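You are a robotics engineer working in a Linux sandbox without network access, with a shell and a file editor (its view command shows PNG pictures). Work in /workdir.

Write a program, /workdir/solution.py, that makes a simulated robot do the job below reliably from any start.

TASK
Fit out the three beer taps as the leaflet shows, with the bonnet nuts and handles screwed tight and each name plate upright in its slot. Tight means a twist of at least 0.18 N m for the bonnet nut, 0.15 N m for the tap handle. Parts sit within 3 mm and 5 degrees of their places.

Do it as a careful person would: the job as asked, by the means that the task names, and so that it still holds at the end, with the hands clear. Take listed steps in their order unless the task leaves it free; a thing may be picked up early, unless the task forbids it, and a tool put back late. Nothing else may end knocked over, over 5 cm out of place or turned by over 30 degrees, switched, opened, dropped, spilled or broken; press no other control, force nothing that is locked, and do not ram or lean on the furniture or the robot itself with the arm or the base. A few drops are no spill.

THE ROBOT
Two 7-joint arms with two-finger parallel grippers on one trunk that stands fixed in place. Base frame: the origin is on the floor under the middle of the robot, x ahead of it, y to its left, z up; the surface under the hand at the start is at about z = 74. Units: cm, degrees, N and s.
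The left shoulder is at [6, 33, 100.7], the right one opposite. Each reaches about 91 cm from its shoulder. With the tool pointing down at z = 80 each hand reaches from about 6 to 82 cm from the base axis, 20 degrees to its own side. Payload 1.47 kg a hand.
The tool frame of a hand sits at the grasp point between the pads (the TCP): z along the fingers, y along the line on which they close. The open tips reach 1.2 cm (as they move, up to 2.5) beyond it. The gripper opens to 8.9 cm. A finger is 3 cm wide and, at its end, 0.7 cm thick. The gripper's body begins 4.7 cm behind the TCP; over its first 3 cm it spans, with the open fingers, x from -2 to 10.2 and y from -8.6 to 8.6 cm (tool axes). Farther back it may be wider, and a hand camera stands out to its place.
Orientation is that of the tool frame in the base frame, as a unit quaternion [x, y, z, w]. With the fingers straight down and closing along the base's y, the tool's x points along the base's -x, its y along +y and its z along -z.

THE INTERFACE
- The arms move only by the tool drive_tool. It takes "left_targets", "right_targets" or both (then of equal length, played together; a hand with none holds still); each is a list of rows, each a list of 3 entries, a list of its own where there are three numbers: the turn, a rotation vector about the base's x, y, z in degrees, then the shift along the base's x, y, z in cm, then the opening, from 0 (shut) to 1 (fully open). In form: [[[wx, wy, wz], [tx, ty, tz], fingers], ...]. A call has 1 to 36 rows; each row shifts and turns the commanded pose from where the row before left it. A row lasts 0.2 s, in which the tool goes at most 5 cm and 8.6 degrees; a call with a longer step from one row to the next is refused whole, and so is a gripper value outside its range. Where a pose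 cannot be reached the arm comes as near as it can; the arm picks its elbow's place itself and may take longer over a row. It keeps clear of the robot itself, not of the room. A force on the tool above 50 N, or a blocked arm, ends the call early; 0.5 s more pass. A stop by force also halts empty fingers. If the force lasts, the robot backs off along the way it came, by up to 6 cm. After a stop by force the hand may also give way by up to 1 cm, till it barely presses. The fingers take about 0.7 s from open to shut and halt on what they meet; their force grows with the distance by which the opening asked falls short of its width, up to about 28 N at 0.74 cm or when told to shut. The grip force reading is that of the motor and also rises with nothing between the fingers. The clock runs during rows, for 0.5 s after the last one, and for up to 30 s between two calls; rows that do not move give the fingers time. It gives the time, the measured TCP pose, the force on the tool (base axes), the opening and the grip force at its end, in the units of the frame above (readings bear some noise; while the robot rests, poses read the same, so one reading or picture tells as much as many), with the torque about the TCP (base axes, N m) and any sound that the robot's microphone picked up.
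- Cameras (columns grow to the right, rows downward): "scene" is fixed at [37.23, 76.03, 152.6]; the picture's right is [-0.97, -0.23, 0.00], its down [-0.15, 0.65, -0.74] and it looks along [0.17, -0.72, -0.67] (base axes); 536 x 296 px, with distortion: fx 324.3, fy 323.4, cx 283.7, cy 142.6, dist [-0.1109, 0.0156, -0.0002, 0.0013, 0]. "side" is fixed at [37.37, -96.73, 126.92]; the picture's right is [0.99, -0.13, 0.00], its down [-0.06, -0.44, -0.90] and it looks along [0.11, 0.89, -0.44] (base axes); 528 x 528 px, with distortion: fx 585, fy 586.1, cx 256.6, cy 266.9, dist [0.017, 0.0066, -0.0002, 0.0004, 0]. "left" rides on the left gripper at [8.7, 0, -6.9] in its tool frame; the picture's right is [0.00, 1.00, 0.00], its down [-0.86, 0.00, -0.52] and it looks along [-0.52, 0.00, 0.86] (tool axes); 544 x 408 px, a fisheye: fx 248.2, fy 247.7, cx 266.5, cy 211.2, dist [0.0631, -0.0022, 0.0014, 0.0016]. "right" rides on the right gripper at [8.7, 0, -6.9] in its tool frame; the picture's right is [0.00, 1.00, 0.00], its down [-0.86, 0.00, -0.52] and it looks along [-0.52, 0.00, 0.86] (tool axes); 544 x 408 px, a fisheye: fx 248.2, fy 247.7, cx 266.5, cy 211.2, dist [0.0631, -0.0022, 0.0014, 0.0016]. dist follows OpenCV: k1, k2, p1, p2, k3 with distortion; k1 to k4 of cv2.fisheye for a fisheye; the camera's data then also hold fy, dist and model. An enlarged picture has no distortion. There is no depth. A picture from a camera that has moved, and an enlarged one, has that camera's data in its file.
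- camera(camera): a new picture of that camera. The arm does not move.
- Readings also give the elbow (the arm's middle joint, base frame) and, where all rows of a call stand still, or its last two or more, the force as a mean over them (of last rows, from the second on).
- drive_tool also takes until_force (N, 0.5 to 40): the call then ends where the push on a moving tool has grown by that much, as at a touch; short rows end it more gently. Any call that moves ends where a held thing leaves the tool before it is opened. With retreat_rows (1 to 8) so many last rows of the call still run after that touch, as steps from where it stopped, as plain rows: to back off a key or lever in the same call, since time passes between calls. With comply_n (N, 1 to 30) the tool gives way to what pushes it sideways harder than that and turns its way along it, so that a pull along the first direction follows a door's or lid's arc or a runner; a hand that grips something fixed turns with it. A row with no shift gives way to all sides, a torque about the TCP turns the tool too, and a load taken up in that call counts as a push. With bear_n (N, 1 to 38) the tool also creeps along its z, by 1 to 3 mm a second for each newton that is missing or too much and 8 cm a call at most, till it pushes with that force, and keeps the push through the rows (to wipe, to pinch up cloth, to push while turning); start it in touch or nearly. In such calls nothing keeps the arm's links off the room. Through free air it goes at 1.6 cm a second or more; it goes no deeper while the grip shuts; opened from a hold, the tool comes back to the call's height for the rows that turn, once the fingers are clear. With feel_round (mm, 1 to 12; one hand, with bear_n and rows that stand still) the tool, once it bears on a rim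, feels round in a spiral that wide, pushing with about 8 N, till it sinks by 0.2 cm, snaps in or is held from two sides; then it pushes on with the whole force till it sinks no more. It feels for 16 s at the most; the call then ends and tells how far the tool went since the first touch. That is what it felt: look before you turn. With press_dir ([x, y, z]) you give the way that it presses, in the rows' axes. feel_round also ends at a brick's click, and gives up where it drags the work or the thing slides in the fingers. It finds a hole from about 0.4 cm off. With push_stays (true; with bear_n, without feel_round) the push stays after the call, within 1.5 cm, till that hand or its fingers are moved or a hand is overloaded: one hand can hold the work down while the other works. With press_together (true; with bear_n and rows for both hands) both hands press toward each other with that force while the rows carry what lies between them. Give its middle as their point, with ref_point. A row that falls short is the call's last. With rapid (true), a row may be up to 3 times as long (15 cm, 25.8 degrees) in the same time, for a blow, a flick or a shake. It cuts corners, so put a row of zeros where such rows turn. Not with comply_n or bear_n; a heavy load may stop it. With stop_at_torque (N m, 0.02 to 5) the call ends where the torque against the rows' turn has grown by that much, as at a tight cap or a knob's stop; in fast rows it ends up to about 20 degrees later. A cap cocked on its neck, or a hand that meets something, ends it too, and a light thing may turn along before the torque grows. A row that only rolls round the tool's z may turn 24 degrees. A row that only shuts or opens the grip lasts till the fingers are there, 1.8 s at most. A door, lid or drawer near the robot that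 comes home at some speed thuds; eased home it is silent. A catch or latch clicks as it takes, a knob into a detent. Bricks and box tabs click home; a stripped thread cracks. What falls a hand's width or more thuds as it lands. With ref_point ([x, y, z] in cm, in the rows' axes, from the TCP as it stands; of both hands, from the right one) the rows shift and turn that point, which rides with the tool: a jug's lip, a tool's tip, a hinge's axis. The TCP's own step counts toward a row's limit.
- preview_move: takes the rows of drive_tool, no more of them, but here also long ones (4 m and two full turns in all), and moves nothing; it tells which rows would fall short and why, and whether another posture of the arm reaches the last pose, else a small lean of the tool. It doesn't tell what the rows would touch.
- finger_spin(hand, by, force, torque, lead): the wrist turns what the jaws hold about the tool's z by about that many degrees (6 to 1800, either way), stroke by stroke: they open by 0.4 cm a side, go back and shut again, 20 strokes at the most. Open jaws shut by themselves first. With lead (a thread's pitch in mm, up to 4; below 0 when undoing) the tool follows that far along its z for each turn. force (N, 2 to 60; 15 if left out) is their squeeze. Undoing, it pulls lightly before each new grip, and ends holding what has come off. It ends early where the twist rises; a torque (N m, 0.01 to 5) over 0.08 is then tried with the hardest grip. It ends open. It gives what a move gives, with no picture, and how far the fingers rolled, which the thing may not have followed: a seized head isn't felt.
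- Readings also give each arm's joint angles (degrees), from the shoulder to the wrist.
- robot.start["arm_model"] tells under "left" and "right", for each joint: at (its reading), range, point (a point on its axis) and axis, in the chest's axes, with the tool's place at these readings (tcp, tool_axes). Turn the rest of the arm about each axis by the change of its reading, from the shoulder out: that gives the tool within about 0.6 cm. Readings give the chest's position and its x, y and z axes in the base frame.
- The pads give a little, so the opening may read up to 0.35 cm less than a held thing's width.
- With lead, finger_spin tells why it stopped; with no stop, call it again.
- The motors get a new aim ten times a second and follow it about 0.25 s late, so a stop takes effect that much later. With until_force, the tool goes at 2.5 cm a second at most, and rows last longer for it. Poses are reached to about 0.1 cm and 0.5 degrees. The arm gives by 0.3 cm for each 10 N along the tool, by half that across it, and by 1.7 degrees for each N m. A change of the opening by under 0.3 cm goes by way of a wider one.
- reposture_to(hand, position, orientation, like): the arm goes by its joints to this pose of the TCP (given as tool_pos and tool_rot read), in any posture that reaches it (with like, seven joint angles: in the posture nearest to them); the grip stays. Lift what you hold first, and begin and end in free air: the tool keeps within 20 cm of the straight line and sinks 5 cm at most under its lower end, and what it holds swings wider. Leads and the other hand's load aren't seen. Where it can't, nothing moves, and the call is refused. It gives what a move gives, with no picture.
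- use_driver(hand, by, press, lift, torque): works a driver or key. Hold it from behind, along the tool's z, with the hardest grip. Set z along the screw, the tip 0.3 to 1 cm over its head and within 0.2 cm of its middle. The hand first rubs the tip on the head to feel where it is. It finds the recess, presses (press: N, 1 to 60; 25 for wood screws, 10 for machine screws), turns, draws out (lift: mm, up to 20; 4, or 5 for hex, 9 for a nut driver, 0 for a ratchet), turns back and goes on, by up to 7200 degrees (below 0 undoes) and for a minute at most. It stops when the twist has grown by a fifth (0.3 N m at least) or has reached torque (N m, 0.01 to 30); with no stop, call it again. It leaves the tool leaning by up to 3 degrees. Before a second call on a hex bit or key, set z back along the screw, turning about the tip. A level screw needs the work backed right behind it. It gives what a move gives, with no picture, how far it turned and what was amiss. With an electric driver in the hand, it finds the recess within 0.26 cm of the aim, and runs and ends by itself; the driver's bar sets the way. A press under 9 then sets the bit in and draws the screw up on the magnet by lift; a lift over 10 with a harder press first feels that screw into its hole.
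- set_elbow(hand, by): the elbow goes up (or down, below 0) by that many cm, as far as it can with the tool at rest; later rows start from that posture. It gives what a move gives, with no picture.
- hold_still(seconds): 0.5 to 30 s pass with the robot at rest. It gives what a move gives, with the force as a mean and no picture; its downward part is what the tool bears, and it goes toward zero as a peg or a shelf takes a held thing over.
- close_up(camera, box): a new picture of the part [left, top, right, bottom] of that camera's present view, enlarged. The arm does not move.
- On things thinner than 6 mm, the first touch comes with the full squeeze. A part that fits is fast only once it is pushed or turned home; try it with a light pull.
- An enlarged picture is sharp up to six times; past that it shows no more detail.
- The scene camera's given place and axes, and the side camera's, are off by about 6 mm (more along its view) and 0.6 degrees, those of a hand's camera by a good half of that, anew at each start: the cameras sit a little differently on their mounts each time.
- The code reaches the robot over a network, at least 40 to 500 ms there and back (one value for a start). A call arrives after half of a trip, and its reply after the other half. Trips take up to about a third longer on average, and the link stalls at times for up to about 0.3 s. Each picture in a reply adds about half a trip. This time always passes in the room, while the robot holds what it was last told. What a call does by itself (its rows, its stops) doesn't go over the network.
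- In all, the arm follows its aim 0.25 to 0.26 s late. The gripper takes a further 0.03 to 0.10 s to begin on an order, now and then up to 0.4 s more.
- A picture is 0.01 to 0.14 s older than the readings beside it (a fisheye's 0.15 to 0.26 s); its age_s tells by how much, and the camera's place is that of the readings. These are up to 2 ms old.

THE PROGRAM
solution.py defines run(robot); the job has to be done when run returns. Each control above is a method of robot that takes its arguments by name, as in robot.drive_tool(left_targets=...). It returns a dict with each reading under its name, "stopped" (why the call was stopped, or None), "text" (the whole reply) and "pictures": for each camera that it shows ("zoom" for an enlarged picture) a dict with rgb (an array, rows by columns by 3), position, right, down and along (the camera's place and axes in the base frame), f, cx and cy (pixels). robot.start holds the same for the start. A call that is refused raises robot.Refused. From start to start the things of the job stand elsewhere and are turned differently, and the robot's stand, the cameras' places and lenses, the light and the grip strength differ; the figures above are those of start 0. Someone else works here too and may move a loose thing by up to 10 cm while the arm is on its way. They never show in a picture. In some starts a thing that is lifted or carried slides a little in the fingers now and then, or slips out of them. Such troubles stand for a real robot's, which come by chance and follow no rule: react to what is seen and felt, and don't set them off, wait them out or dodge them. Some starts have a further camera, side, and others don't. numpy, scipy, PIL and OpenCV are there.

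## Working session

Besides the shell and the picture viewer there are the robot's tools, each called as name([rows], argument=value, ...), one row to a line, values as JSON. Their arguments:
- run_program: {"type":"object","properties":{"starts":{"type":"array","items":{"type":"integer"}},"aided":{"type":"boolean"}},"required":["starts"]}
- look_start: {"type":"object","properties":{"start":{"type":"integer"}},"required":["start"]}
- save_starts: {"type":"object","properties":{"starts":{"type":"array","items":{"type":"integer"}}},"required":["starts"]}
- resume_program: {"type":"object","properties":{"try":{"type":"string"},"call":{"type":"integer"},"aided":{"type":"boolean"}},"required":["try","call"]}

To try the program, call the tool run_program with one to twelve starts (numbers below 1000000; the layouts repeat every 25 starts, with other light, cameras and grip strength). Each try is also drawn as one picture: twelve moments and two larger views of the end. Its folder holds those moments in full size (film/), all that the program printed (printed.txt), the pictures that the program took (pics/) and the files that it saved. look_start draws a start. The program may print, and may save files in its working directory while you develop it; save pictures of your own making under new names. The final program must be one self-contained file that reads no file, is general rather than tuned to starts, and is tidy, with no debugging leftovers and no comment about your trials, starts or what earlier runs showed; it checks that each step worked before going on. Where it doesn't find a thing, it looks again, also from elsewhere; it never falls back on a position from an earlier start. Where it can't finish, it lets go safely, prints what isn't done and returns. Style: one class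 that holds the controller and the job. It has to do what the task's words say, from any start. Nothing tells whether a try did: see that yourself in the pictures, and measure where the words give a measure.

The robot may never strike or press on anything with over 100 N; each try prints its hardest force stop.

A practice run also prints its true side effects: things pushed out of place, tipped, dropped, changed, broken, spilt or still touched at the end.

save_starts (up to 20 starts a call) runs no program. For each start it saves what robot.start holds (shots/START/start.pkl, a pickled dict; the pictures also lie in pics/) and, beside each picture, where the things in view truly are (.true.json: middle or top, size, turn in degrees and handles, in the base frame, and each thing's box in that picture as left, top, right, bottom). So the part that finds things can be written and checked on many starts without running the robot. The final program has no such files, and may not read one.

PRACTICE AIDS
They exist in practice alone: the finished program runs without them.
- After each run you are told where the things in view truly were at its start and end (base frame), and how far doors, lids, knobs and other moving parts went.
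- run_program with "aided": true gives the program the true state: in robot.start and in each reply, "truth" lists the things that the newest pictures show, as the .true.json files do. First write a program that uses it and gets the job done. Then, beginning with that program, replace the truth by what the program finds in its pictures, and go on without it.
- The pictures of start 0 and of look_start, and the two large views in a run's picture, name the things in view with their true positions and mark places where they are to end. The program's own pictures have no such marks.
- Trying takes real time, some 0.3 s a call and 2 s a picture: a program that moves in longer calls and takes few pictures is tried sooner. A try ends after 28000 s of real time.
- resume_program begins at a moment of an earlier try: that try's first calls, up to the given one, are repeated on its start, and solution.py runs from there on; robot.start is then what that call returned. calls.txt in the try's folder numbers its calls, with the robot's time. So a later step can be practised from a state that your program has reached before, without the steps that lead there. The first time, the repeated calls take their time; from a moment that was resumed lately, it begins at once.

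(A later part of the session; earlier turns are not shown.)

```bash
cd /workdir; sed -n 1,520p job.py
```

```text
"""Fit out three beer taps: rail, name plates, ball washers, bonnet nuts, collars and handles.

Lengths are in cm, angles in degrees, and poses are 4 x 4 matrices in the base frame.
"""
import contextlib
import itertools
import math
from collections import namedtuple
from types import SimpleNamespace

import cv2
import numpy as np
from scipy.ndimage import gaussian_filter1d
from scipy.spatial.transform import Rotation

HANDS = ("left", "right")
SIDE = {"left": 1, "right": -1}
X, Y, Z = IDENTITY = np.eye(3)
FULL_OPENING = 8.88
MOUNT = np.array([8.68, 0.0, -7.0])
LENS_AXES = np.array([[0.0, 1.0, 0.0], [-0.856, 0.0, -0.517], [-0.517, 0.0, 0.856]])
# The wrist lies behind the TCP and beside the tool's axis, needs so much room, and gets so far from the shoulder.
WRIST_BACK, WRIST_ASIDE, WRIST_ROOM, REACH = 24.7, 7.6, 7.0, 64.2

TABLE = 74.0
WORKSPACE = ((20, -65), (95, 80))
FAR = 999.0

# The block's frame has its origin on the table under its middle; the taps point along -x.
BLOCK = np.array([2.68, 16.9, 5.0])
DOWEL = np.array([0.0, 15.2, 11.2])
LEVER = np.array([-7.9, 0.0, 13.0])
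CHANNEL = -6.5
TABLE_EDGE = -31.0
TAPS = {"red": 10.0, "green": 0.0, "blue": -10.0}
PEG_BOARD = np.array([6.0, 8.0, 0.45])
PEG = np.array([3.7, 5.3, 3.0])
RACK = np.array([6.5, 9.0, 0.3])

RINGS = ("washer", "nut", "collar")

# Half sizes of the flat parts, and radius and height along the profile of the turned ones.
BOXES = {"rail": np.array([2.7, 17.4, 0.8]), "plate": np.array([0.25, 3.0, 3.0])}
PROFILES = {
    "washer": np.array([(0.55, 0.4), (0.55, 0), (0.84, 0), (0.84, 0.77), (0.55, 0.77), (0.55, 0.4)]),
    "collar": np.array([(0.55, 0.5), (0.55, 0), (0.93, 0), (0.93, 1.08), (0.55, 1.08), (0.55, 0.5)]),
    "nut": np.array([(1.14, 1.0), (1.14, 0), (1.34, 0), (1.34, 1.6), (1.1, 2.0), (0.56, 2.0), (0.56, 1.0)]),
    "handle": np.array([(0.5, 0), (0.94, 0), (0.94, 1.6), (1.04, 2.4), (0.93, 3.3), (1.06, 5.0), (1.26, 6.8), (1.4, 7.8),
                        (1.39, 8.6), (1.18, 9.2), (0.8, 9.5), (0, 9.5)])}
PLATE_CORNER = 1.8
# The turns in which a part can rest: upright, lying, and those that only lead to upright by way of lying.
RESTS = {"rail": [0 * Z], "plate": [0 * Z, Y * 90, X * 90, X * 180], "washer": [0 * Z, Y * 90], "collar": [0 * Z, Y * 90],
         "nut": [0 * Z, Y * 90, Y * 180], "handle": [0 * Z, Y * 86.5]}

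# For each kind of part: its width between the pads, the height on it at which they hold and the least that they may
# reach, the radius of a close look, the point to watch while it is held, the share of its edges that a picture has to
# bear out, where its foot is put, and the push for that.
Kind = namedtuple("Kind", "width hold floor view watch sure seat push")
KINDS = {
    "rail": Kind(5.4, 0.8, 0.15, 12.0, Z * 1.6, 0.65, np.array([0, 0, 10.0]), 12),
    "plate": Kind(6.0, 3.8, 2.3, 5.0, Z * 2.5, 0.55, np.array([0, 0, 10.0]), 8),
    "washer": Kind(1.7, 0.45, 0.12, 2.5, Z * 0.4, 0.55, np.array([LEVER[0], 0, 8.8]), 8),
    "nut": Kind(2.7, 0.9, 0.3, 3.0, Z * 1.0, 0.5, np.array([LEVER[0], 0, 8.65]), 8),
    "collar": Kind(1.87, 0.6, 0.2, 2.5, Z * 0.5, 0.55, np.array([LEVER[0], 0, 9.95]), 8),
    "handle": Kind(2.8, 8.1, 5.0, 6.0, Z * 4.5, 0.68, np.array([LEVER[0], 0, 11.7]), 4)}

# For each thread: the TCP's height over the foot while turning, the pitch, the turns to the seat, and the twist asked.
Thread = namedtuple("Thread", "grip pitch turns tight")
THREADS = {"nut": Thread(2.9, 0.108, 6.1, 0.18), "handle": Thread(8.5, 0.155, 4.1, 0.15)}

# A way to get at a part: the hand, the tool's pose at the part, and what is to follow from there.
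Plan = namedtuple("Plan", "hand pose onward")

HOVER = 7.0
SLACK = 1.1
PARKING = np.array([34.0, 52.0, 106.0])

# Camera stations of the left hand (the right one's are mirrored): eye, target and the turn of the hand to prefer.
STATIONS = [((38, 42, 113), (42, 42, 74), 120), ((72, 42, 115), (70, 42, 74), 180),
            ((74, 13, 115), (70, 13, 74), 150), ((38, 11, 113), (44, 11, 74), 70)]
# The same in the block's frame.
BLOCK_STATIONS = [((-24, 6, 26), (-5, 3, 7), 60), ((2, 4, 36), (-2, 5, 10), 180), ((-10, 24, 30), (-3, 8, 10), -90)]
SEARCH_STATIONS = [((-24, 42, 36), (-18, 40, 0)), ((-24, 12, 36), (-16, 12, 0)), ((-6, 6, 36), (-6, 6, 0)),
                   ((8, 12, 38), (8, 12, 0)), ((6, 40, 38), (4, 40, 0))]

# Against the table top: hue, its spread, least and most strength, least and most brightness.
COLOURS = {
    "red": (5, 20, 0.22, 9, -9, 9), "green": (-163, 30, 0.16, 9, -9, 9), "blue": (115, 25, 0.33, 9, -9, 9),
    "orange": (-30, 20, 0.22, 9, -9, 9), "brass": (-72, 24, 0.24, 9, -9, 0), "oak": (-66, 22, 0.09, 0.3, -0.6, 9),
    "walnut": (72, 24, 0.07, 0.25, -0.9, 0.1), "steel": (120, 30, 0.09, 0.35, -0.75, 9),
    "paper": (120, 30, 0.08, 0.35, -0.4, 9), "black": (115, 55, 0.05, 0.4, -9, -0.6),
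    "pale": (0, 999, 0, 0.1, 0.2, 9), "table": (0, 999, 0, 0.06, -9, 9)}


class TapFitter:
    """The controller and the job."""

    class Setback(Exception):
        """A step did not work as planned."""

    def __init__(self, robot):
        self.robot = robot
        self.reading = robot.start
        self.mount_error = {hand: np.zeros(6) for hand in HANDS}
        self.opening = {hand: min(FULL_OPENING, self.reading[hand + "_opening"]) for hand in HANDS}
        self.lens = {hand: robot.start["pictures"][hand] for hand in HANDS}
        chest = self.pose(self.reading["chest position"], np.array(self.reading["chest axes"]).T)
        self.arm = {}
        for hand, model in robot.start["arm_model"].items():
            self.arm[hand] = SimpleNamespace(
                at=np.array(model["at"]), limits=np.array(model["range"]),
                points=self.carry(chest, np.array(model["point"])),
                axes=np.array(model["axis"]) @ chest[:3, :3].T,
                tool=chest @ self.pose(model["tcp"], np.array(model["tool_axes"]).T))
        self.table_colours = {hand: [] for hand in HANDS}
        self.hand_clouds = {}
        self.random = np.random.default_rng(0)
        self.block = None
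        self.load = {hand: None for hand in HANDS}
        self.table = self.box([50, 0, TABLE - 5], [80, 90, 5])
        self.slots = []
        self.fixtures = {"unknown": [self.box([55, 0, TABLE + 7], [35, 70, 7]), self.box([95, 0, TABLE + 13], [25, 70, 13])]}
        kinds = [(kind, colour) for kind in ("plate", "handle") for colour in TAPS] + [("rail", "oak")]
        kinds += [("washer", "orange"), ("nut", "steel"), ("collar", "black")] * 3
        self.parts = [SimpleNamespace(kind=kind, colour=colour, pose=None, inspected=False, not_at=[], failed=[],
                                      fitted=False, turned=0.0, near=None)
                      for kind, colour in kinds]

    # ------------------------------------------------------------------ geometry

    @staticmethod
    def turn(vector):
        """The matrix of a rotation vector."""
        angle = math.hypot(*vector) + 1e-12
        x, y, z = (float(value) / angle for value in vector)
        cross = np.array([[0, -z, y], [z, 0, -x], [-y, x, 0]])
        return IDENTITY + math.sin(math.radians(angle)) * cross + (1 - math.cos(math.radians(angle))) * cross @ cross

    @staticmethod
    def turn_of(matrix):
        """The rotation vector of a matrix."""
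        return np.degrees(cv2.Rodrigues(np.ascontiguousarray(matrix[:3, :3]))[0].ravel())

    @staticmethod
    def pose(position=(0, 0, 0), axes=np.eye(3)):
        matrix = np.eye(4)
        matrix[:3, :3], matrix[:3, 3] = axes, position
        return matrix

    @staticmethod
    def carry(pose, points):
        return np.asarray(points, float) @ pose[:3, :3].T + pose[:3, 3]

    @staticmethod
    def unit(vectors):
        return vectors / np.maximum(np.linalg.norm(vectors, axis=-1, keepdims=True), 1e-9)

    def shifted(self, pose, by):
        return self.pose(pose[:3, 3] + by, pose[:3, :3])

    def downward(self, yaw, pitch=0.0, roll=0.0):
        """Tool axes with the fingers down; a positive pitch raises the camera's side."""
        return self.turn(Z * yaw) @ self.turn(X * roll) @ self.turn(Y * (180 - pitch))

    def swing(self, start, end):
        """The least rotation vector that takes one direction to another."""
        axis = np.cross(start, end)
        return self.unit(axis) * np.degrees(np.arctan2(np.linalg.norm(axis), start @ end))

    # ------------------------------------------------------------------ the arms

    def forward(self, hand, angles):
        """The tool's pose, and each joint's point and axis, at these joint angles."""
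        arm = self.arm[hand]
        axes, points = np.empty((7, 3)), np.empty((7, 3))
        rotation, offset = np.eye(3), np.zeros(3)
        for i, change in enumerate(angles - arm.at):
            axes[i], points[i] = rotation @ arm.axes[i], rotation @ arm.points[i] + offset
            step = self.turn(axes[i] * change)
            rotation, offset = step @ rotation, step @ (offset - points[i]) + points[i]
        return self.pose(offset, rotation) @ arm.tool, points, axes

    def solve(self, hand, pose, angles, rounds=6, elbow_pull=0.0, reach=REACH):
        """Joint angles near the given ones for a pose, or None where the arm does not get there."""
        angles = np.array(angles, float)
        for _ in range(rounds):
            tool, points, axes = self.forward(hand, angles)
            error = np.r_[(pose[:3, 3] - tool[:3, 3]) / 20, np.radians(self.turn_of(pose @ np.linalg.inv(tool)))]
            if np.abs(error).max() < 0.004:
                return angles if np.linalg.norm(points[5] - points[1]) < reach else None
            jacobian = np.vstack([np.cross(axes, tool[:3, 3] - points).T / 20, axes.T])
            inverse = jacobian.T @ np.linalg.inv(jacobian @ jacobian.T + 0.002 * np.eye(6))
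            upright = np.zeros(7)
            upright[2] = -elbow_pull * np.radians(angles[2])
            step = np.degrees(inverse @ (error - jacobian @ upright) + upright)
            angles += step * min(1.0, 25 / np.abs(step).max())
        return None

    def within_limits(self, hand, angles, margin=6.0):
        limits = self.arm[hand].limits
        return angles is not None and bool(np.all((angles > limits[:, 0] + margin) & (angles < limits[:, 1] - margin)))

    def posture(self, hand, pose, margin=10.0):
        """Joint angles for a pose with the elbow up, or None where it is out of reach."""
        arm = self.arm[hand]
        out = pose[:3, 3] - WRIST_BACK * pose[:3, 2] - arm.points[1]
        if not 24 < np.linalg.norm(out) < REACH + WRIST_ASIDE:
            return None
        angles = np.array([np.degrees(np.arctan2(out[1], out[0])) * arm.axes[0, 2], 0, 0, 95, 0, 70, 0])
        tool, _, axes = self.forward(hand, angles)
        swung = self.turn(self.swing(tool[:3, 2], pose[:3, 2])) @ tool[:3, :3]
        angles[6] = self.turn_of(swung.T @ pose[:3, :3])[2] * np.sign(axes[6] @ tool[:3, 2])
        angles = self.solve(hand, pose, angles, rounds=14, elbow_pull=0.1)
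        if angles is not None:
            angles[6] = (angles[6] + 180) % 360 - 180
        return angles if self.within_limits(hand, angles, margin) else None

    def line(self, start, end, extra_twist=0, step=4.5, turn=8.0):
        """Poses along a straight move, one for each row; extra_twist takes the wrist the other way round."""
        swing = self.swing(start[:3, 2], end[:3, 2])
        twist = self.turn_of((self.turn(swing) @ start[:3, :3]).T @ end[:3, :3])[2]
        twist -= 360 * extra_twist * np.sign(twist)
        shift = end[:3, 3] - start[:3, 3]
        rows = int(max(1, np.ceil(np.linalg.norm(shift) / step), np.ceil(np.hypot(np.linalg.norm(swing), twist) / turn)))
        return [self.pose(start[:3, 3] + t * shift, self.turn(t * swing) @ start[:3, :3] @ self.turn(Z * t * twist))
                for t in np.arange(1, rows + 1) / rows]

    def can_follow(self, hand, poses, shapes):
        """Whether the arm can follow a path from where it stands, with its wrist clear of the shapes."""
        angles = self.joints(hand)
        points = self.forward(hand, angles)[1]
        wrists = [points[5]]
        for pose in poses:
            angles = self.solve(hand, pose, angles, reach=max(REACH, np.linalg.norm(points[5] - points[1]) + 0.1))
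            if not self.within_limits(hand, angles, margin=1.0):
                return False
            wrists.append(self.forward(hand, angles)[1][5])
        gaps = self.distances(np.array(wrists), shapes, WRIST_ROOM)
        return gaps.min() > gaps[0] - 0.5

    # ------------------------------------------------------------------ moving

    def tool(self, hand):
        return self.pose(self.reading[hand + "_tool_pos"], Rotation.from_quat(self.reading[hand + "_tool_rot"]).as_matrix())

    def joints(self, hand):
        return np.array(self.reading[hand + "_joint angles"], float)

    def call(self, name, **arguments):
        try:
            reply = getattr(self.robot, name)(**arguments)
        except self.robot.Refused as refusal:
            raise self.Setback("%s was refused: %s" % (name, refusal)) from refusal
        if "left_tool_pos" in reply:
            self.reading = reply
        return reply

    def follow(self, hand, poses, opening=None, **options):
        """Drive from where the tool stands through the poses, one row each. Returns why the arm stopped, or None."""
        if opening is not None:
            self.opening[hand] = opening
        fingers = float(self.opening[hand] / FULL_OPENING)
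        rows = [[self.turn_of(pose[:3, :3] @ last[:3, :3].T).tolist(), (pose[:3, 3] - last[:3, 3]).tolist(), fingers]
                for last, pose in zip([self.tool(hand), *poses], poses)]
        for first in range(0, len(rows), 36):
            stopped = self.call("drive_tool", **{hand + "_targets": rows[first:first + 36]}, **options)["stopped"]
            if stopped:
                return stopped
        return None

    def grip(self, hand, opening):
        self.follow(hand, [self.tool(hand)], opening)

    def creep(self, hand, goal, force=6, step=0.5):
        """A slow straight move that ends at a touch. Returns whether it met something."""
        return bool(self.follow(hand, self.line(self.tool(hand), goal, step=step, turn=3), until_force=force))

    def settle(self, hand, goal, tolerance=0.12):
        """Take out what is left of the way to a pose; the joints stick and slip, so each step stays short of it."""
        for _ in range(3):
            tool = self.tool(hand)
            shift, turn = goal[:3, 3] - tool[:3, 3], self.turn_of(goal @ np.linalg.inv(tool))
            distance = np.linalg.norm(shift)
            if distance < tolerance and np.linalg.norm(turn) < 0.7:
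                return
            if self.creep(hand, self.nudged(tool, shift - self.unit(shift) * min(0.3 * distance, 0.08), turn)):
                return

    def roll(self, hand, degrees, step=23.0, **options):
        """Turn the tool about its own z. Returns how far it went and whether it was stopped."""
        start, rows = self.tool(hand), max(1, int(np.ceil(abs(degrees) / step)))
        poses = [start @ self.pose(axes=self.turn(Z * degrees * (row + 1) / rows)) for row in range(rows)]
        stopped = self.follow(hand, poses, **options)
        went = self.turn_of(np.linalg.inv(start) @ self.tool(hand))[2]
        return (went - degrees / 2 + 180) % 360 - 180 + degrees / 2, bool(stopped)

    # ------------------------------------------------------------------ cameras

    def picture(self, hand, data):
        """A picture with its camera tied to the tool's reading."""
        view = SimpleNamespace(
            hand=hand, rgb=data.get("rgb"), given_axes=np.array([data["right"], data["down"], data["along"]], float),
            focal=np.array([data["f"], data.get("fy", data["f"])]), centre=np.array([data["cx"], data["cy"]]),
            fisheye=data["dist"] if data.get("model") == "fisheye" else None,
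            tool=self.tool(hand), opening=self.reading[hand + "_opening"], contrasts=None)
        self.mounted(view)
        view.depth = self.hand_mask(view) * np.float32(FAR)
        return view

    def mounted(self, view):
        """Set a view's place and axes from the calibration of its camera."""
        error = self.mount_error[view.hand]
        view.eye = self.carry(view.tool, MOUNT + error[:3])
        view.axes = view.given_axes @ self.turn(view.tool[:3, :3] @ error[3:]).T
        return view

    def snapshot(self, hand):
        return self.picture(hand, self.call("camera", camera=hand)["pictures"][hand])

    def close_up(self, hand, point, radius):
        """An enlarged picture of the given radius round a point."""
        right, down, along = LENS_AXES @ self.tool(hand)[:3, :3].T
        view = self.picture(hand, dict(self.lens[hand], right=right, down=down, along=along))
        size = np.array(view.rgb.shape[1::-1])
        half = int(np.clip(view.focal[0] * radius / np.linalg.norm(point - view.eye), 45, size.min() // 2))
        middle = np.clip(self.project(view, point), half, size - half).astype(int)
        box = [*(middle - half).tolist(), *(middle + half).tolist()]
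        return self.picture(hand, self.call("close_up", camera=hand, box=box)["pictures"]["zoom"])

    @staticmethod
    def project(view, points):
        local = (np.asarray(points, float) - view.eye) @ view.axes.T
        if view.fisheye is None:
            scale = 1 / np.maximum(local[..., 2], 1e-3)
        else:
            radius = np.maximum(np.hypot(local[..., 0], local[..., 1]), 1e-9)
            angle = np.minimum(np.arctan2(radius, local[..., 2]), 1.6)
            scale = angle * np.polyval([*view.fisheye[::-1], 1], angle ** 2) / radius
        return local[..., :2] * scale[..., None] * view.focal + view.centre

    def viewpoints(self, eye, target):
        """Tool poses that put the camera at eye, with the target in the part of the picture that no finger hides."""
        sight = self.turn(Y * 10) @ LENS_AXES[2]
        wanted = self.unit(np.asarray(target, float) - eye)
        base = self.turn(self.swing(sight, wanted))
        poses = [self.turn(wanted * roll) @ base for roll in range(0, 360, 20)]
        return [self.pose(eye - axes @ MOUNT, axes) for axes in poses]

    # ------------------------------------------------------------------ shapes

    def box(self, centre, half, axes=np.eye(3)):
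        return SimpleNamespace(pose=self.pose(centre, axes), half=np.array(half, float), round=False)

    def rod(self, start, end, radius):
        start, end = np.array(start, float), np.array(end, float)
        length = np.linalg.norm(end - start)
        along = (end - start) / length
        axes = self.turn(self.swing(Z, along * np.copysign(1, along[2])))
        return SimpleNamespace(pose=self.pose((start + end) / 2, axes), half=np.array([radius, radius, length / 2]),
                               round=True)

    def placed(self, pose, shapes):
        return [SimpleNamespace(pose=pose @ shape.pose, half=shape.half, round=shape.round) for shape in shapes]

    def skin(self, shape, spacing):
        """Points on the surface of a shape."""
        steps = [np.linspace(-1, 1, int(np.ceil(2 * half / spacing)) + 1) for half in shape.half]
        grid = np.stack(np.meshgrid(*steps), -1).reshape(-1, 3)
        grid = grid[np.abs(grid).max(1) > 0.999]
        if shape.round:
            grid[:, :2] = self.unit(grid[:, :2]) * np.abs(grid[:, :2]).max(1, keepdims=True)
        return self.carry(shape.pose, grid * shape.half)

    @staticmethod
    def tip(opening):
        """How far the fingertips reach beyond the TCP."""
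        return np.sqrt(5.5 ** 2 - (opening / 2 - 0.9) ** 2) - 2.95

    def hand_shapes(self, opening):
        """The gripper as boxes in its tool frame; the two pads come first."""
        tip, gap = self.tip(opening), opening / 2
        outer = np.array([gap + 2.6, tip - 6.14])
        base = np.array([3.5, -9.09])
        along = self.unit(outer - base)
        elbow = base + 4.5 * along + 2.0 * np.array([along[1], -along[0]])
        shapes = [self.box([0, side * (gap + 0.35), tip - 2.1], [1.55, 0.35, 2.1]) for side in (1, -1)]
        for side in (1, -1):
            shapes.append(self.box([0, side * (gap + 1.0), tip - 2.5], [0.85, 0.3, 1.6]))
            for start, end, width in ((np.array([gap + 1.15, tip - 4.5]), outer, 1.3), (outer, elbow, 0.65),
                                      (elbow, base, 0.65)):
                middle, span = (start + end) / 2, end - start
                shapes.append(self.box([0, side * middle[0], middle[1]], [width, 0.6, np.linalg.norm(span) / 2 + 0.45],
                                       self.turn(X * -side * np.degrees(np.arctan2(*span)))))
        return shapes + [
            self.box([0, 0, -6.3], [2.6, 5.2, 1.7]), self.box([0, 0, -9.75], [3.2, 5.1, 1.75]),
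            self.box([0, 0, -13.25], [3.75, 4.7, 1.75]), self.box([-4.5, 0, -10.2], [1.4, 2.5, 2.0]),
            self.box([6.05, 0, -10.8], [2.9, 0.55, 0.55], self.turn(Y * -33)),
            self.box([9.3, 0, -8.3], [1.25, 1.25, 1.25], self.turn(Y * -31)),
            self.rod([0, 0, -15], [0, 0, -29], 4.6)]

    def hand_mask(self, view):
        """The pixels of a view that show the scene and not the hand itself."""
        mask = np.ones(view.rgb.shape[:2], np.uint8)
        for shape in self.hand_shapes(view.opening)[:11]:
            pixels = self.project(view, self.carry(view.tool, self.skin(shape, 1.0)))
            cv2.fillConvexPoly(mask, cv2.convexHull(np.clip(pixels, -5000, 5000).astype(np.int32)), 0)
        if view.fisheye is not None:
            columns, rows = np.meshgrid(*map(np.arange, mask.shape[::-1]))
            mask[np.hypot(columns - view.centre[0], rows - view.centre[1]) > 1.12 * view.focal[0]] = 0
        grow = 2 * int(view.focal[0] * 0.035) + 1
        return cv2.erode(mask, np.ones((grow, grow), np.uint8))

    # ------------------------------------------------------------------ maps of the table

    @staticmethod
    def grid(low, high, height, cell):
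        xs, ys = (np.arange(low[i], high[i], cell) for i in range(2))
        return np.stack([*np.meshgrid(xs, ys, indexing="ij"), np.full((len(xs), len(ys)), height)], -1)

    @staticmethod
    def sample(image, pixels, mode=cv2.INTER_LINEAR):
        return cv2.remap(image, pixels.astype(np.float32), None, mode, borderValue=0)

    def develop(self, view):
        """Give a view its colours against the table top (brightness, redness and blueness, as logarithms) and its contrast."""
        red, green, blue = cv2.split(np.log(cv2.GaussianBlur(view.rgb.astype(np.float32), (0, 0), 0.6) + 8))
        colours = cv2.merge([green, red - green, blue - green])
        pixels = self.project(view, self.grid((40, -45), (80, 45), TABLE, 1.0))
        table = self.sample(colours, pixels)[self.sample(view.depth, pixels) > 0]
        if view.fisheye is not None and view.eye[2] > 105 and len(table) > 800:
            self.table_colours[view.hand].append(np.median(table, axis=0))
        view.colours = colours - np.median(self.table_colours[view.hand][-5:], axis=0)
        view.maps = {"busy": np.clip(cv2.morphologyEx(green, cv2.MORPH_GRADIENT, np.ones((5, 5))) / 0.4 - 0.3, 0, 1)}
        return view

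    def occlude(self, views, shapes, blank=False):
        """Enter shapes into the views' depth pictures, so that what they hide (with blank, all their pixels) is unseen."""
        if not shapes:
            return
        points = np.vstack([self.skin(shape, 0.4 if shape.half.max() < 20 else 0.6) for shape in shapes])
        for view in views:
            ranges = np.linalg.norm(points - view.eye, axis=1)
            pixels = np.round(self.project(view, points)).astype(int)
            inside = ((pixels >= 0) & (pixels < view.depth.shape[::-1])).all(1)
            if inside.any():
                depth = np.full(view.depth.shape, FAR, np.float32)
                np.minimum.at(depth, tuple(pixels[inside].T[::-1]), 0 if blank else ranges[inside])
                size = 2 * int(0.3 * view.focal[0] / np.percentile(ranges[inside], 10) + 0.7) + 1
                view.depth = np.minimum(view.depth, cv2.erode(depth, np.ones((size, size), np.uint8)))

    def seen(self, view, points, pixels):
        """Which of the points, with their pixels, nothing known hides in this view."""
        depth = self.sample(view.depth, pixels.reshape(len(pixels), -1, 2), cv2.INTER_NEAREST).reshape(pixels.shape[:-1])
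        offsets = points - view.eye
        return (np.linalg.norm(offsets, axis=-1) < depth + 1.0) & (offsets @ view.axes[2] > 1.0)

    def overhead(self, views, points, name):
        """How much the points look like the named colour, on average over the views that see them."""
        total, count = 0.06, 0.3
        for view in views:
            if name not in view.maps:
                view.maps[name] = self.likeness(view.colours, name).astype(np.float32)
            pixels = self.project(view, points)
            seen = self.seen(view, points, pixels)
            total, count = total + seen * self.sample(view.maps[name], pixels), count + seen
        return (total / count).astype(np.float32)

    @staticmethod
    def likeness(colours, name):
        """How much each colour is like the named one, from 0 to 1."""
        hue, spread, least, most, darkest, brightest = COLOURS[name]
        light, strength = colours[..., 0], np.hypot(colours[..., 1], colours[..., 2])
        off = np.abs((np.degrees(np.arctan2(colours[..., 2], colours[..., 1])) - hue + 180) % 360 - 180)
        ramps = [(spread - off) / 12, (strength - least) / (0.6 * least + 1e-3), (most - strength) / (0.4 * most),
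                 (light - darkest) / 0.3, (brightest - light) / 0.3]
        return np.prod([np.clip(ramp + 0.5, 0, 1) for ramp in ramps], axis=0)

    def grounded(self, points, part=None):
        """The points moved up or down onto what a part can rest on: the table, a board, the block or the rail."""
        points = np.array(points, float)
        points[..., 2] = TABLE
        supports = self.fixtures.get("boards", []) + self.fixtures.get("taps", [])[:1]
        rail = self.choose_part("rail", None)
        if part is not None and part is not rail and rail.pose is not None:
            supports += self.placed(rail.pose, self.part_shapes("rail"))
        for support in supports:
            over = (np.abs(self.carry(np.linalg.inv(support.pose), points)[..., :2]) < support.half[:2]).all(-1)
            points[over, 2] = support.pose[2, 3] + support.half[2]
        return points

    def spot(self, views, patches, yaws, area, count=1, part=None):
        """The best places and turns for a pattern, each with its score; for a part's, only where there is room for it.

        A patch is a colour, its height, a rectangle (x from, to, y from, to) and a weight."""
        cell = 0.3 if part is not None and part.kind in RINGS else 0.5
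        reach = int(max(np.hypot(np.abs(box[:2]).max(), np.abs(box[2:]).max()) for _, _, box, _ in patches) / cell) + 1
        points = self.grounded(self.grid(*area, TABLE, cell), part)
        maps = {(name, rise): self.overhead(views, points + Z * rise, name) for name, rise in {patch[:2] for patch in patches}}
        offsets = self.grid([-reach] * 2, [reach + 1] * 2, 0, 1) * cell
        scores = []
        for yaw in yaws:
            x, y, _ = np.moveaxis(offsets @ self.turn(Z * yaw), -1, 0)
            kernels = dict.fromkeys(maps, 0)
            for name, rise, box, weight in patches:
                inside = np.prod([np.clip(gap / cell + 0.5, 0, 1) for gap in
                                  (x - box[0], box[1] - x, y - box[2], box[3] - y)], axis=0)
                kernels[name, rise] = kernels[name, rise] + weight * inside / inside.sum()
            scores.append(sum(cv2.filter2D(maps[key], -1, kernels[key], borderType=cv2.BORDER_REPLICATE) for key in maps))
        best, turns, found = np.max(scores, axis=0), np.argmax(scores, axis=0), []
        if part is not None:
            taken = part.not_at + self.obstacles(without=[part], skip=("pegs", "rack" if part.kind == "plate" else ""))
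            best[self.distances(points.reshape(-1, 3) + Z * 0.75, taken).reshape(best.shape) < 0.7] = -1
        for _ in range(count):
            at = np.unravel_index(best.argmax(), best.shape)
            found.append((float(best[at]), self.pose(points[at], self.turn(Z * yaws[turns[at]]))))
            best[np.linalg.norm(points - points[at], axis=-1) < 1.9] = -1
        return found

    @staticmethod
    def framed(name, rise, half_x, half_y, gap, rim, weight=1.0):
```

```bash
cd /workdir; sed -n 520,960p job.py
```

```text
    def framed(name, rise, half_x, half_y, gap, rim, weight=1.0):
        """Patches for a rectangle of a colour that is not found round it."""
        x, y = half_x + gap, half_y + gap
        sides = [(x, x + rim, -y, y), (-x - rim, -x, -y, y), (-x, x, y, y + rim), (-x, x, -y - rim, -y)]
        return [(name, rise, (-half_x, half_x, -half_y, half_y), weight)] + [(name, rise, box, -weight / 4) for box in sides]

    def tap_shapes(self):
        """The block with its taps, in its own frame."""
        shapes = [self.box([0, 0, BLOCK[2]], BLOCK)]
        for side in (1, -1):
            shapes += [self.box([0, side * 18.1, 0.12], [1.2, 1.3, 0.12]), self.rod([0, side * 18.2, 0], [0, side * 18.2, 0.7], 0.6),
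                       self.rod([0, side * DOWEL[1], 10], DOWEL * [1, side, 1], 0.4)]
        for y in TAPS.values():
            shapes += [self.rod([-2.7, y, 6.2], [x, y, 6.2], radius) for x, radius in ((-3.0, 2.4), (-5, 1.65), (-11.2, 1.25))]
            shapes += [self.rod([-9.4, y, 5.2], [-11, y, 1.6], 0.6), self.rod([LEVER[0], y, 6.2], [LEVER[0], y, 8.75], 1.0),
                       self.rod([LEVER[0], y, 8], LEVER + Y * y, 0.5)]
        return shapes

    def find_block(self, views):
        patches = self.framed("walnut", 10, 2.4, 16.5, 0.4, 1.5) + [
            ("table", 0, (-22, -13, -17, 17), 0.3), ("table", 0, (4, 7, -15, 15), 0.3)]
        patches += [("steel", 6.5, (-11, -3.5, y - 1, y + 1), 0.3) for y in TAPS.values()]
        score, pose = self.spot(views, patches, np.arange(-20, 21, 2), WORKSPACE)[0]
        return pose if score > 1.0 else None

    def find_furniture(self, views):
        """The leaflet and the two pale boards, as obstacles."""
        patches = [("paper", 0, (0.3, 3, -21, 21), 1), ("paper", 0, (-3, -0.3, -21, 21), -0.5),
                   ("paper", 0, (-2, 1.5, 22, 25), -0.25), ("paper", 0, (-2, 1.5, -25, -22), -0.25)]
        score, pose = self.spot(views, patches, np.arange(-30, 51, 2.5), ((45, -45), (110, 85)))[0]
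        self.fixtures["leaflet"] = []
        if score > 0.3:
            lean = self.turn(Y * 28.5)
            self.fixtures["leaflet"] = self.placed(pose, [self.box(lean @ [0.4, 0, 15], [0.6, 21.8, 15.3], lean),
                                                          self.box([12, 0, 0.2], [12.5, 23.2, 0.2])])
        self.occlude(views, self.fixtures["leaflet"])
        boards = []
        for side, half in ((1, PEG_BOARD), (-1, RACK)):
            middle = self.carry(self.block, [0, side * 36, 0])[:2]
            patches = self.framed("pale", 0.9, half[0], half[1], 0.2, 1.2)
            score, pose = self.spot(views, patches, [self.turn_of(self.block)[2]], (middle - 18, middle + 18))[0]
            if score > 0.15:
                boards.append(self.placed(pose, [self.box(Z * half[2], half)])[0])
                if side > 0:
                    self.fixtures["pegs"] = self.placed(pose, [self.rod(PEG * i * [1, 1, 0], PEG * [i, i, 1], 0.9) for i in (-1, 0, 1)])
        self.fixtures["boards"] = boards

    def part_shapes(self, kind):
        """A part in its own frame, whose origin is the middle of its foot."""
        if kind in BOXES:
            return [self.box(Z * BOXES[kind][2], BOXES[kind])]
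        if kind == "handle":
            return [self.rod(Z * 0, Z * 4.5, 1.05), self.rod(Z * 4.5, Z * 9.5, 1.4)]
        radius, height = np.max(PROFILES[kind], axis=0)
        return [self.rod(Z * 0, Z * height, radius)]

    def part_cloud(self, kind, pose):
        return np.vstack([self.skin(shape, 0.6) for shape in self.placed(pose, self.part_shapes(kind))])

    def patterns(self, part):
        """For each way in which a part may rest: its patches, the turns to try and its pose in the pattern."""
        if part.kind == "rail":
            return [(self.framed("oak", 1.6, 2.4, 17.1, 0.5, 1.0), np.arange(-90, 90, 3), np.eye(4))]
        if part.kind == "plate":
            flat = self.framed(part.colour, 0.5, 2.6, 2.6, 0.7, 1.0, 1.0 if part.near is None else 1.6)
            upright = [(part.colour, rise, (-0.25, 0.25, -2.8, 2.8), 0.4) for rise in (1.2, 2, 4.7)]
            upright += [(part.colour, rise, (-0.25, 0.25, side - 0.5, side + 0.5), -0.2) for rise in (2, 4.7) for side in (-4, 4)]
            return [(upright, np.arange(-15, 16, 5) if part.near is None else np.arange(-90, 90, 6), np.eye(4)),
                    (flat, np.arange(0, 90, 6), self.pose([-3, 0, 0.25], self.turn(Y * 90)))]
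        if part.kind == "handle":
            standing = [(part.colour, rise, (-0.6, 0.6, -0.6, 0.6), 0.25) for rise in (3, 5.5, 8.5)]
            lying = [(part.colour, 1.3, (3, 9, -0.6, 0.6), 0.7), ("brass", 1.0, (0.2, 1.6, -0.5, 0.5), 0.3)]
            return [(standing + [("brass", 0.9, (-0.5, 0.5, -0.5, 0.5), 0.25)], [0], np.eye(4)),
                    (lying, np.arange(0, 360, 6), self.pose(Z * 0.95, self.turn(Y * 86.5)))]
        radius, height = np.max(PROFILES[part.kind], axis=0)
        looks = {"steel": 0.5, "busy": 0.6} if part.kind == "nut" and part.near is not None else {part.colour: 1.0}
        patches = [patch for name, weight in looks.items()
                   for patch in self.framed(name, 0.7 * height, 0.7 * radius, 0.7 * radius, 0.5 * radius + 0.3, 0.6, weight)]
        return [(patches, [0], np.eye(4))]

    def candidates(self, views, part, area, count=1):
        """Likely poses of a part on the table, each with its score, the best first."""
        found = [(score, pose @ rest) for patches, yaws, rest in self.patterns(part)
                 for score, pose in self.spot(views, patches, yaws, area, count, part)]
        return sorted(found, key=lambda pair: -pair[0])[:count]

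    def find_parts(self, views):
        """Look for all the parts in the pictures of the survey."""
        for kind, colour in dict.fromkeys((part.kind, part.colour) for part in self.parts):
            alike = [part for part in self.parts if (part.kind, part.colour) == (kind, colour)]
            for part, (score, pose) in zip(alike, self.candidates(views, alike[0], self.table_area(), len(alike))):
                part.score = score
                if score > 0.3:
                    part.pose = pose
                    if kind == "plate" and self.stance(part) == 0:
                        self.fixtures.setdefault("rack", []).extend(self.placed(pose, [self.box(Z * 0.7, [0.8, 3.6, 0.7])]))
                    self.occlude(views, self.placed(pose, self.part_shapes(kind)), blank=True)

    # ------------------------------------------------------------------ measuring by edges

    @staticmethod
    def strokes(starts, ends, spacing):
        """Points and tangents along straight edges, as rows of six."""
        rows = [np.zeros((0, 6))]
        for start, end in zip(starts, ends):
            count = int(np.ceil(np.linalg.norm(end - start) / spacing))
            steps = (np.arange(count)[:, None] + 0.5) / count
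            rows.append(np.c_[start + steps * (end - start), np.tile(end - start, (count, 1))])
        return np.vstack(rows)

    def prism_edges(self, corners, height, eye, spacing):
        """The edges of an upright prism, its corners listed anticlockwise, that face the eye."""
        low = np.c_[corners, np.zeros(len(corners))]
        high, onward = low + Z * height, np.roll(low, -1, axis=0) - low
        facing = np.sum(np.cross(onward, Z) * (eye - low), axis=1) > 0
        top, bottom, upright = facing | (eye[2] > height), facing | (eye[2] < 0), facing != np.roll(facing, 1)
        return self.strokes([*high[top], *low[bottom], *low[upright]],
                            [*(high + onward)[top], *(low + onward)[bottom], *high[upright]], spacing)

    def lathe_edges(self, profile, eye, spacing):
        """The outline and the sharp rims of a turned shape; its profile lists radius and height from below."""
        profile = np.array(profile, float)
        runs = self.unit(np.diff(profile, axis=0))
        distance, bearing = np.hypot(eye[0], eye[1]), np.arctan2(eye[1], eye[0])
        limits = (runs[:, 1] * profile[:-1, 0] + runs[:, 0] * (eye[2] - profile[:-1, 1])) / max(distance, 1e-6)
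        rows = []
        for i in range(1, len(runs)):
            angles = np.linspace(-np.pi, np.pi, int(np.ceil(2 * np.pi * profile[i, 0] / spacing)), endpoint=False)
            below, above = ((runs[k, 1] * np.cos(angles) > limits[k]) & (runs[k, 1] >= 0) for k in (i - 1, i))
            angles = angles[(below != above) | (above & (runs[i - 1] @ runs[i] < 0.8))] + bearing
            out = np.c_[np.cos(angles), np.sin(angles), 0 * angles]
            rows.append(np.c_[out * profile[i, 0] + Z * profile[i, 1], np.cross(Z, out)])
        for i in np.flatnonzero((runs[:, 1] > 0) & (np.abs(limits) < runs[:, 1])):
            for angle in bearing + np.array([1, -1]) * np.arccos(limits[i] / runs[i, 1]):
                ends = profile[i:i + 2] @ [[np.cos(angle), np.sin(angle), 0], Z]
                rows.append(self.strokes(ends[:1], ends[1:], spacing))
        return np.vstack(rows)

    @staticmethod
    def rectangle(half_x, half_y):
        return np.array([[1, -1], [1, 1], [-1, 1], [-1, -1]]) * [half_x, half_y]

    def block_edges(self, eye):
        rows = [self.prism_edges(self.rectangle(*BLOCK[:2]), 2 * BLOCK[2], eye, 0.7)]
        pins = [(DOWEL * [1, side, 1], [(0.39, -1.2), (0.39, -0.2), (0.22, 0), (0, 0)]) for side in (1, -1)]
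        pins += [(LEVER + Y * y, [(0.49, -3.5), (0.49, -0.1), (0.39, 0), (0, 0)]) for y in TAPS.values()]
        for top, profile in pins:
            rows.append(self.lathe_edges(profile, eye - top, 0.2) + np.r_[top, 0, 0, 0])
        rows = np.vstack(rows)
        return rows[rows[:, 2] > 0.5]

    def visible_edges(self, view, pose, edges):
        """The edge points of a thing that a view shows: in its own frame, in the picture, and their normals there."""
        rows = edges(self.carry(np.linalg.inv(pose), view.eye))
        points = self.carry(pose, rows[:, :3])
        pixels = self.project(view, points)
        tangents = self.unit(self.project(view, points + 0.01 * self.unit(rows[:, 3:]) @ pose[:3, :3].T) - pixels)
        shown = self.seen(view, points, pixels) & ((pixels > 4) & (pixels < np.array(view.depth.shape[::-1]) - 5)).all(1)
        return rows[shown, :3], pixels[shown], tangents[shown, ::-1] * [-1, 1]

    @staticmethod
    def contrasts(view):
        """A view's brightness and colour on scales on which an edge of either counts alike."""
        if view.contrasts is None:
            red, green, blue = cv2.split(np.log(view.rgb.astype(np.float32) + 15))
            view.contrasts = cv2.merge([green, 1.5 * (red - green), 1.5 * (blue - green)])
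        return view.contrasts

    def match(self, view, pose, edges, reach):
        """For each edge point, the picture's edge within reach (cm) across it, and a weight."""
        points, pixels, normals = self.visible_edges(view, pose, edges)
        scale = view.focal[0] / np.linalg.norm(self.carry(pose, points) - view.eye, axis=1)
        if len(points) == 0:
            return SimpleNamespace(points=points, pixels=pixels, normals=normals, weights=scale, scale=scale)
        reach = max(2.0, reach * np.median(scale))
        steps = np.arange(-reach - 4, reach + 4.1, 0.5)
        across = pixels[:, None] + steps[:, None] * normals[:, None]
        image = self.contrasts(view)
        profile = sum(self.sample(image, across + aside * normals[:, None, ::-1] * [-1, 1]) for aside in (-1.5, 0, 1.5)) / 3
        slope = np.linalg.norm(gaussian_filter1d(profile, 2.0, axis=1, order=1), axis=2) * 2
        peaks = (slope >= np.roll(slope, 1, axis=1)) & (slope > np.roll(slope, -1, axis=1)) & (np.abs(steps) <= reach)
        rating = peaks * np.sqrt(slope) * np.exp(-0.5 * (steps / reach) ** 2)
        at, every = np.clip(rating.argmax(1), 1, len(steps) - 2), np.arange(len(points))
        before, peak, after = (slope[every, at + k] for k in (-1, 0, 1))
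        offsets = steps[at] + 0.25 * (before - after) / np.minimum(before - 2 * peak + after, -1e-6)
        weights = peaks[every, at] * np.clip(peak / 0.025 - 0.4, 0, 1)
        return SimpleNamespace(points=points, pixels=pixels + (offsets * peaks[every, at])[:, None] * normals,
                               normals=normals, weights=weights, scale=scale)

    def fit(self, views, edges, place, spread, reaches, matches=None):
        """Adjust values, of the given spread about zero, till the edges of the thing at place(values) lie on those seen.

        Returns its pose and the share of its edges that the pictures bear out, along or across the thing, whichever is less."""
        values, spread = np.zeros(len(spread)), np.array(spread, float)

        def misses(trial):
            pose = place(trial)
            return np.concatenate([np.sum((self.project(view, self.carry(pose, m.points)) - m.pixels) * m.normals, axis=1)
                                   / m.scale for view, m in zip(views, matches)])

        for stage, reach in enumerate(reaches):
            if stage or matches is None:
                matches = [self.match(view, place(values), edges, reach) for view in views]
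            strengths = np.concatenate([m.weights for m in matches])
            miss = misses(values)
            slopes = np.array([misses(values + step) - miss for step in np.diag(spread * 0.01)]).T * 100
            change = np.zeros(len(values))
            for tolerance in reach / np.array([1.5, 3, 5, 5]):
                weights = strengths / (1 + ((miss + slopes @ change) / tolerance) ** 2) / 0.04 ** 2
                change = -np.linalg.solve((slopes.T * weights) @ slopes + np.eye(len(values)),
                                          (slopes.T * weights) @ miss + values / spread)
            values = values + change * spread
        borne_out = strengths * (np.abs(misses(values)) < 0.045 + 1.3 / np.concatenate([m.scale for m in matches]))
        normals = np.vstack([m.normals for m in matches])
        along = np.abs(normals @ np.linalg.eigh(normals.T @ normals)[1][:, 1]) > 0.7
        return place(values), min(borne_out[group].sum() / max(group.sum(), 10) for group in (along, ~along))

    def search(self, views, edges, poses, step):
        """Of the poses, which lie a step apart, the one at which the edges of a thing lie best on those seen, and how well."""
        poses, total = np.array(poses), np.zeros(len(poses))
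        for view in views:
            points, _, normals = self.visible_edges(view, poses[len(poses) // 2], edges)
            if len(points) == 0:
                continue
            blur = max(1.0, 0.4 * step * view.focal[0] / np.linalg.norm(poses[0, :3, 3] - view.eye))
            image = cv2.GaussianBlur(self.contrasts(view), (0, 0), blur)
            pixels = self.project(view, points @ poses[:, :3, :3].transpose(0, 2, 1) + poses[:, None, :3, 3])
            steps = self.sample(image, pixels + blur * normals) - self.sample(image, pixels - blur * normals)
            total += np.sqrt(np.minimum(np.linalg.norm(steps, axis=2), 0.3) / len(points)).sum(1)
        return poses[np.argmax(total)], total.max()

    def nudged(self, pose, shift, turn=(0, 0, 0)):
        return self.pose(pose[:3, 3] + shift, self.turn(turn) @ pose[:3, :3])

    def around(self, pose, reach, step, yaws=(0,)):
        """Poses on a level grid round a pose."""
        steps = np.linspace(-reach, reach, 2 * int(reach / step) + 1)
        turned = [self.nudged(pose, 0, Z * yaw) for yaw in yaws]
        return [self.shifted(one, [x, y, 0]) for one in turned for x in steps for y in steps]

    def calibrate(self, views, rough):
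        """Find the block's pose together with how each camera sits on its hand."""
        def place(values):
            self.mount_error = dict(zip(HANDS, values[3:].reshape(2, 6)))
            for view in views:
                self.mounted(view)
            return self.nudged(rough, [*values[:2], 0], Z * values[2])

        matches = []
        for view in views:
            near, _ = self.search([view], self.block_edges, self.around(rough, 1.8, 0.2, np.arange(-5, 5.1)), 0.2)
            near, _ = self.fit([view], self.block_edges, lambda values: self.nudged(near, values[:3], values[3:]),
                               [0.3] * 3 + [0.5] * 3, (0.3, 0.2, 0.12))
            matches.append(self.match(view, near, self.block_edges, 0.1))
        return self.fit(views, self.block_edges, place, [1, 1, 2] + ([0.2] * 3 + [0.25] * 3) * 2,
                        (2.0, 0.2, 0.12, 0.08), matches)

    # ------------------------------------------------------------------ routes

    def obstacles(self, without=(), skip=()):
        shapes = [shape for name, group in self.fixtures.items() if name not in skip for shape in group]
        for part in self.parts:
            if part.pose is not None and not any(part is other for other in [*without, *self.load.values()]):
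                shapes += self.placed(part.pose, self.part_shapes(part.kind))
        return shapes

    @staticmethod
    def distances(points, shapes, far=3.0):
        """How far each point is from the nearest shape, up to far; below zero inside one."""
        nearest = np.full(len(points), far)
        if not shapes:
            return nearest
        spans = np.array([np.abs(shape.pose[:3, :3]) @ shape.half + far for shape in shapes])
        middles = np.array([shape.pose[:3, 3] for shape in shapes])
        low = np.flatnonzero(points[:, 2] < (middles + spans)[:, 2].max())
        if len(low) == 0:
            return nearest
        x, y, z = np.ascontiguousarray(points[low].T)
        bounds = np.array([[x.min(), y.min(), z.min()], [x.max(), y.max(), z.max()]])
        for i in np.flatnonzero(((middles + spans > bounds[0]) & (middles - spans < bounds[1])).all(1)):
            shape, middle, span = shapes[i], middles[i], spans[i]
            near = low[(np.abs(y - middle[1]) < span[1]) & (np.abs(x - middle[0]) < span[0]) & (z < middle[2] + span[2])]
            local = np.abs((points[near] - middle) @ shape.pose[:3, :3])
            if shape.round:
                local[:, 0], local[:, 1] = np.hypot(local[:, 0], local[:, 1]), -far
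            local -= shape.half
            gap = np.linalg.norm(np.maximum(local, 0), axis=1) + np.minimum(local.max(1), 0)
            nearest[near] = np.minimum(nearest[near], gap)
        return nearest

    def hand_cloud(self, opening):
        key = round(float(opening), 1)
        if key not in self.hand_clouds:
            shapes = self.hand_shapes(key)
            spacings = [0.6] * 2 + [0.8] * 8 + [1.2] * 6 + [2.5]
            self.hand_clouds[key] = np.vstack([self.skin(*pair) for pair in zip(shapes, spacings)])
        return self.hand_clouds[key]

    def moving_cloud(self, hand):
        """Points on the hand and on what it holds, in the tool frame."""
        part = self.load[hand]
        if part is None:
            return self.hand_cloud(self.opening[hand])
        return np.vstack([self.hand_cloud(self.reading[hand + "_opening"]), self.part_cloud(part.kind, part.in_hand)])

    def clearances(self, cloud, poses, shapes, far=3.0):
        """The least gap between the cloud and the shapes at each pose."""
        poses = np.array(poses)
        points = cloud @ poses[:, :3, :3].transpose(0, 2, 1) + poses[:, None, :3, 3]
        return self.distances(points.reshape(-1, 3), shapes, far).reshape(len(poses), -1).min(1)

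    def within_reach(self, hand, pose, spare=0.6):
        """The pose, drawn level toward the shoulder as far as the arm's length makes that needful."""
        along = pose[:3, 2]
        out = pose[:3, 3] - WRIST_BACK * along - self.arm[hand].points[1]
        out -= WRIST_ASIDE * self.unit(out - (out @ along) * along)
        excess = np.linalg.norm(out[:2]) - np.sqrt(max(0.0, (REACH - spare) ** 2 - out[2] ** 2))
        return self.shifted(pose, -max(0.0, excess) * self.unit(out * [1, 1, 0]))

    def routes(self, hand, start, goal):
        """Lists of corners between two poses: straight, over the top, and then by way of random points."""
        yield [goal]
        ends = np.array([start[:3, 3], goal[:3, 3]])
        for height in np.arange(ends[:, 2].max(), 116, 3.0):
            yield [self.within_reach(hand, self.shifted(end, Z * (height - end[2, 3]))) for end in (start, goal)] + [goal]
        for attempt in range(40):
            tops = [self.shifted(end, Z * self.random.uniform(0, max(1, 101 - end[2, 3]))) for end in (start, goal)]
            via = ends[0] + self.random.uniform(0.1, 0.9) * (ends[1] - ends[0]) + self.random.uniform([-14, -8, 0], [3, 8, 0])
            via[2] = self.random.uniform(92, 106)
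            yield [self.within_reach(hand, pose) for pose in (tops[0], self.pose(via, tops[attempt % 2][:3, :3]), tops[1])] + [goal]

    def plan_route(self, hand, goal, onward=None):
        """The rows of a route to the goal that keeps clear of everything and from whose end the arm can go onward, or None."""
        beyond = [] if onward is None else self.line(goal, onward)
        start, cloud = self.tool(hand), self.moving_cloud(hand)
        shapes = self.obstacles() + [self.table]
        end_gaps = self.clearances(cloud, [start, goal], shapes)
        for corners in self.routes(hand, start, goal):
            for extra_twist in (0, 1):
                legs = [(a, b, extra_twist * (np.abs(a - b)[:3, :3].max() > 1e-6))
                        for a, b in zip([start] + corners, corners) if np.abs(a - b).max() > 1e-6]
                rows = [pose for a, b, twist in legs for pose in self.line(a, b, twist) + [b]][:-1]
                if not rows:
                    return [goal]
                if not self.can_follow(hand, rows + beyond, shapes):
                    continue
                fine = np.array([pose for leg in legs for pose in self.line(*leg, step=1.5)])
                wanted = np.full(len(fine), 1.8)
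                for gap, end in zip(end_gaps, (start, goal)):
                    aside = np.linalg.norm(fine[:, :2, 3] - end[:2, 3], axis=1) + 5 * np.abs(fine - end)[:, :3, :3].max((1, 2))
                    wanted = np.minimum(wanted, min(gap - 0.15, 0.5) + 0.25 * aside)
                if all(np.all(self.clearances(cloud, fine[first::5], shapes) >= wanted[first::5]) for first in range(min(5, len(fine)))):
                    return rows
        return None

    def travel(self, hand, goal, rows=None):
        rows = rows or self.plan_route(hand, goal)
        if rows is None:
            raise self.Setback("no free way for the %s arm" % hand)
        stopped = self.follow(hand, rows + [goal] * 2)
        error = np.linalg.inv(goal) @ self.tool(hand)
        if stopped or np.linalg.norm(error[:3, 3]) > 1.5 or np.linalg.norm(self.turn_of(error)) > 5:
            raise self.Setback("the %s arm did not arrive" % hand)

    def is_parked(self, hand):
        return np.linalg.norm(self.tool(hand)[:3, 3] - PARKING * [1, SIDE[hand], 1]) < 3

    def park(self, hand):
        """Take an arm to its own side, out of the other's way."""
        self.unwind(hand)
        if not self.is_parked(hand):
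            poses = [self.pose(PARKING * [1, SIDE[hand], 1], self.downward(yaw)) for yaw in range(0, 360, 30)]
            poses = [pose for pose in poses if self.posture(hand, pose, margin=40) is not None]
            self.travel_to_any(hand, sorted(poses, key=lambda pose: -np.sum(pose[:3, :3] * self.tool(hand)[:3, :3])))

    def travel_to_any(self, hand, poses, down=0.0):
        """Go to the first of the poses to which there is a free way, with so much left to go down, and return it."""
        poses, again = itertools.tee(itertools.islice(poses, 5))
        for choice in (poses, again):
            for pose in choice:
                rows = self.plan_route(hand, pose, self.shifted(pose, -Z * down))
                if rows:
                    self.travel(hand, pose, rows)
                    return pose
            if choice is poses:
                self.reposture(hand)
        raise self.Setback("no free way for the %s arm" % hand)

    def unwind(self, hand):
        """Long moves let the upper arm drift round its own axis, or the wrist flip over: undo that."""
        angles = self.joints(hand)
        if abs(angles[2]) > 60 or angles[5] < -10:
            self.reposture(hand)

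    def reposture(self, hand):
        """High above the table, bring the arm into its plain posture with the elbow up."""
        tool = self.tool(hand)
        for height, most in itertools.product((108, 104, 101), (46, 56)):
            high = self.within_reach(hand, self.pose([min(tool[0, 3], most), tool[1, 3], max(tool[2, 3], height)], tool[:3, :3]))
            rows = self.plan_route(hand, high)
            if rows:
                self.travel(hand, high, rows)
                break
        else:
            return
        axes = high[:3, :3] if self.load[hand] is not None else self.turn(self.swing(high[:3, 2], -Z)) @ high[:3, :3]
        for yaw in (0, 45, -45, 90, -90):
            goal = self.within_reach(hand, self.pose(high[:3, 3], self.turn(Z * yaw) @ axes))
            like = self.posture(hand, goal, margin=20)
            if like is not None:
                self.call("reposture_to", hand=hand, position=goal[:3, 3].tolist(),
                          orientation=Rotation.from_matrix(goal[:3, :3]).as_quat().tolist(), like=like.tolist())
                return

    def view_from(self, hand, eye, target, yaw=None):
        """Bring the camera to eye, looking at the target; yaw is the turn of the hand to prefer. Returns whether it can."""
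        liked = self.tool(hand)[:3, :3] if yaw is None else self.downward(yaw)
        poses = sorted(self.viewpoints(np.array(eye, float), target), key=lambda pose: -np.sum(pose[:3, :3] * liked))
        gaps = self.clearances(self.hand_cloud(self.opening[hand]), poses, self.obstacles() + [self.table])
        poses = (pose for pose, gap in zip(poses, gaps) if gap > 1.5 and self.posture(hand, pose, margin=15) is not None)
        for pose in itertools.islice(poses, 4):
            self.make_way(hand)
            rows = self.plan_route(hand, pose)
            if rows:
                self.travel(hand, pose, rows)
                return True
        return False

    # ------------------------------------------------------------------ looking

    def wide_view(self, hand):
        return self.develop(self.snapshot(hand))

    def survey(self):
        """Look over the whole table, measure the block and the cameras, and find every part."""
        views = [self.develop(self.picture(hand, self.lens[hand])) for hand in HANDS]
        for hand in HANDS:
            for eye, target, yaw in STATIONS:
                mirror = [1, SIDE[hand], 1]
                if self.view_from(hand, np.multiply(eye, mirror), np.multiply(target, mirror), yaw * SIDE[hand]):
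                    views.append(self.wide_view(hand))
```

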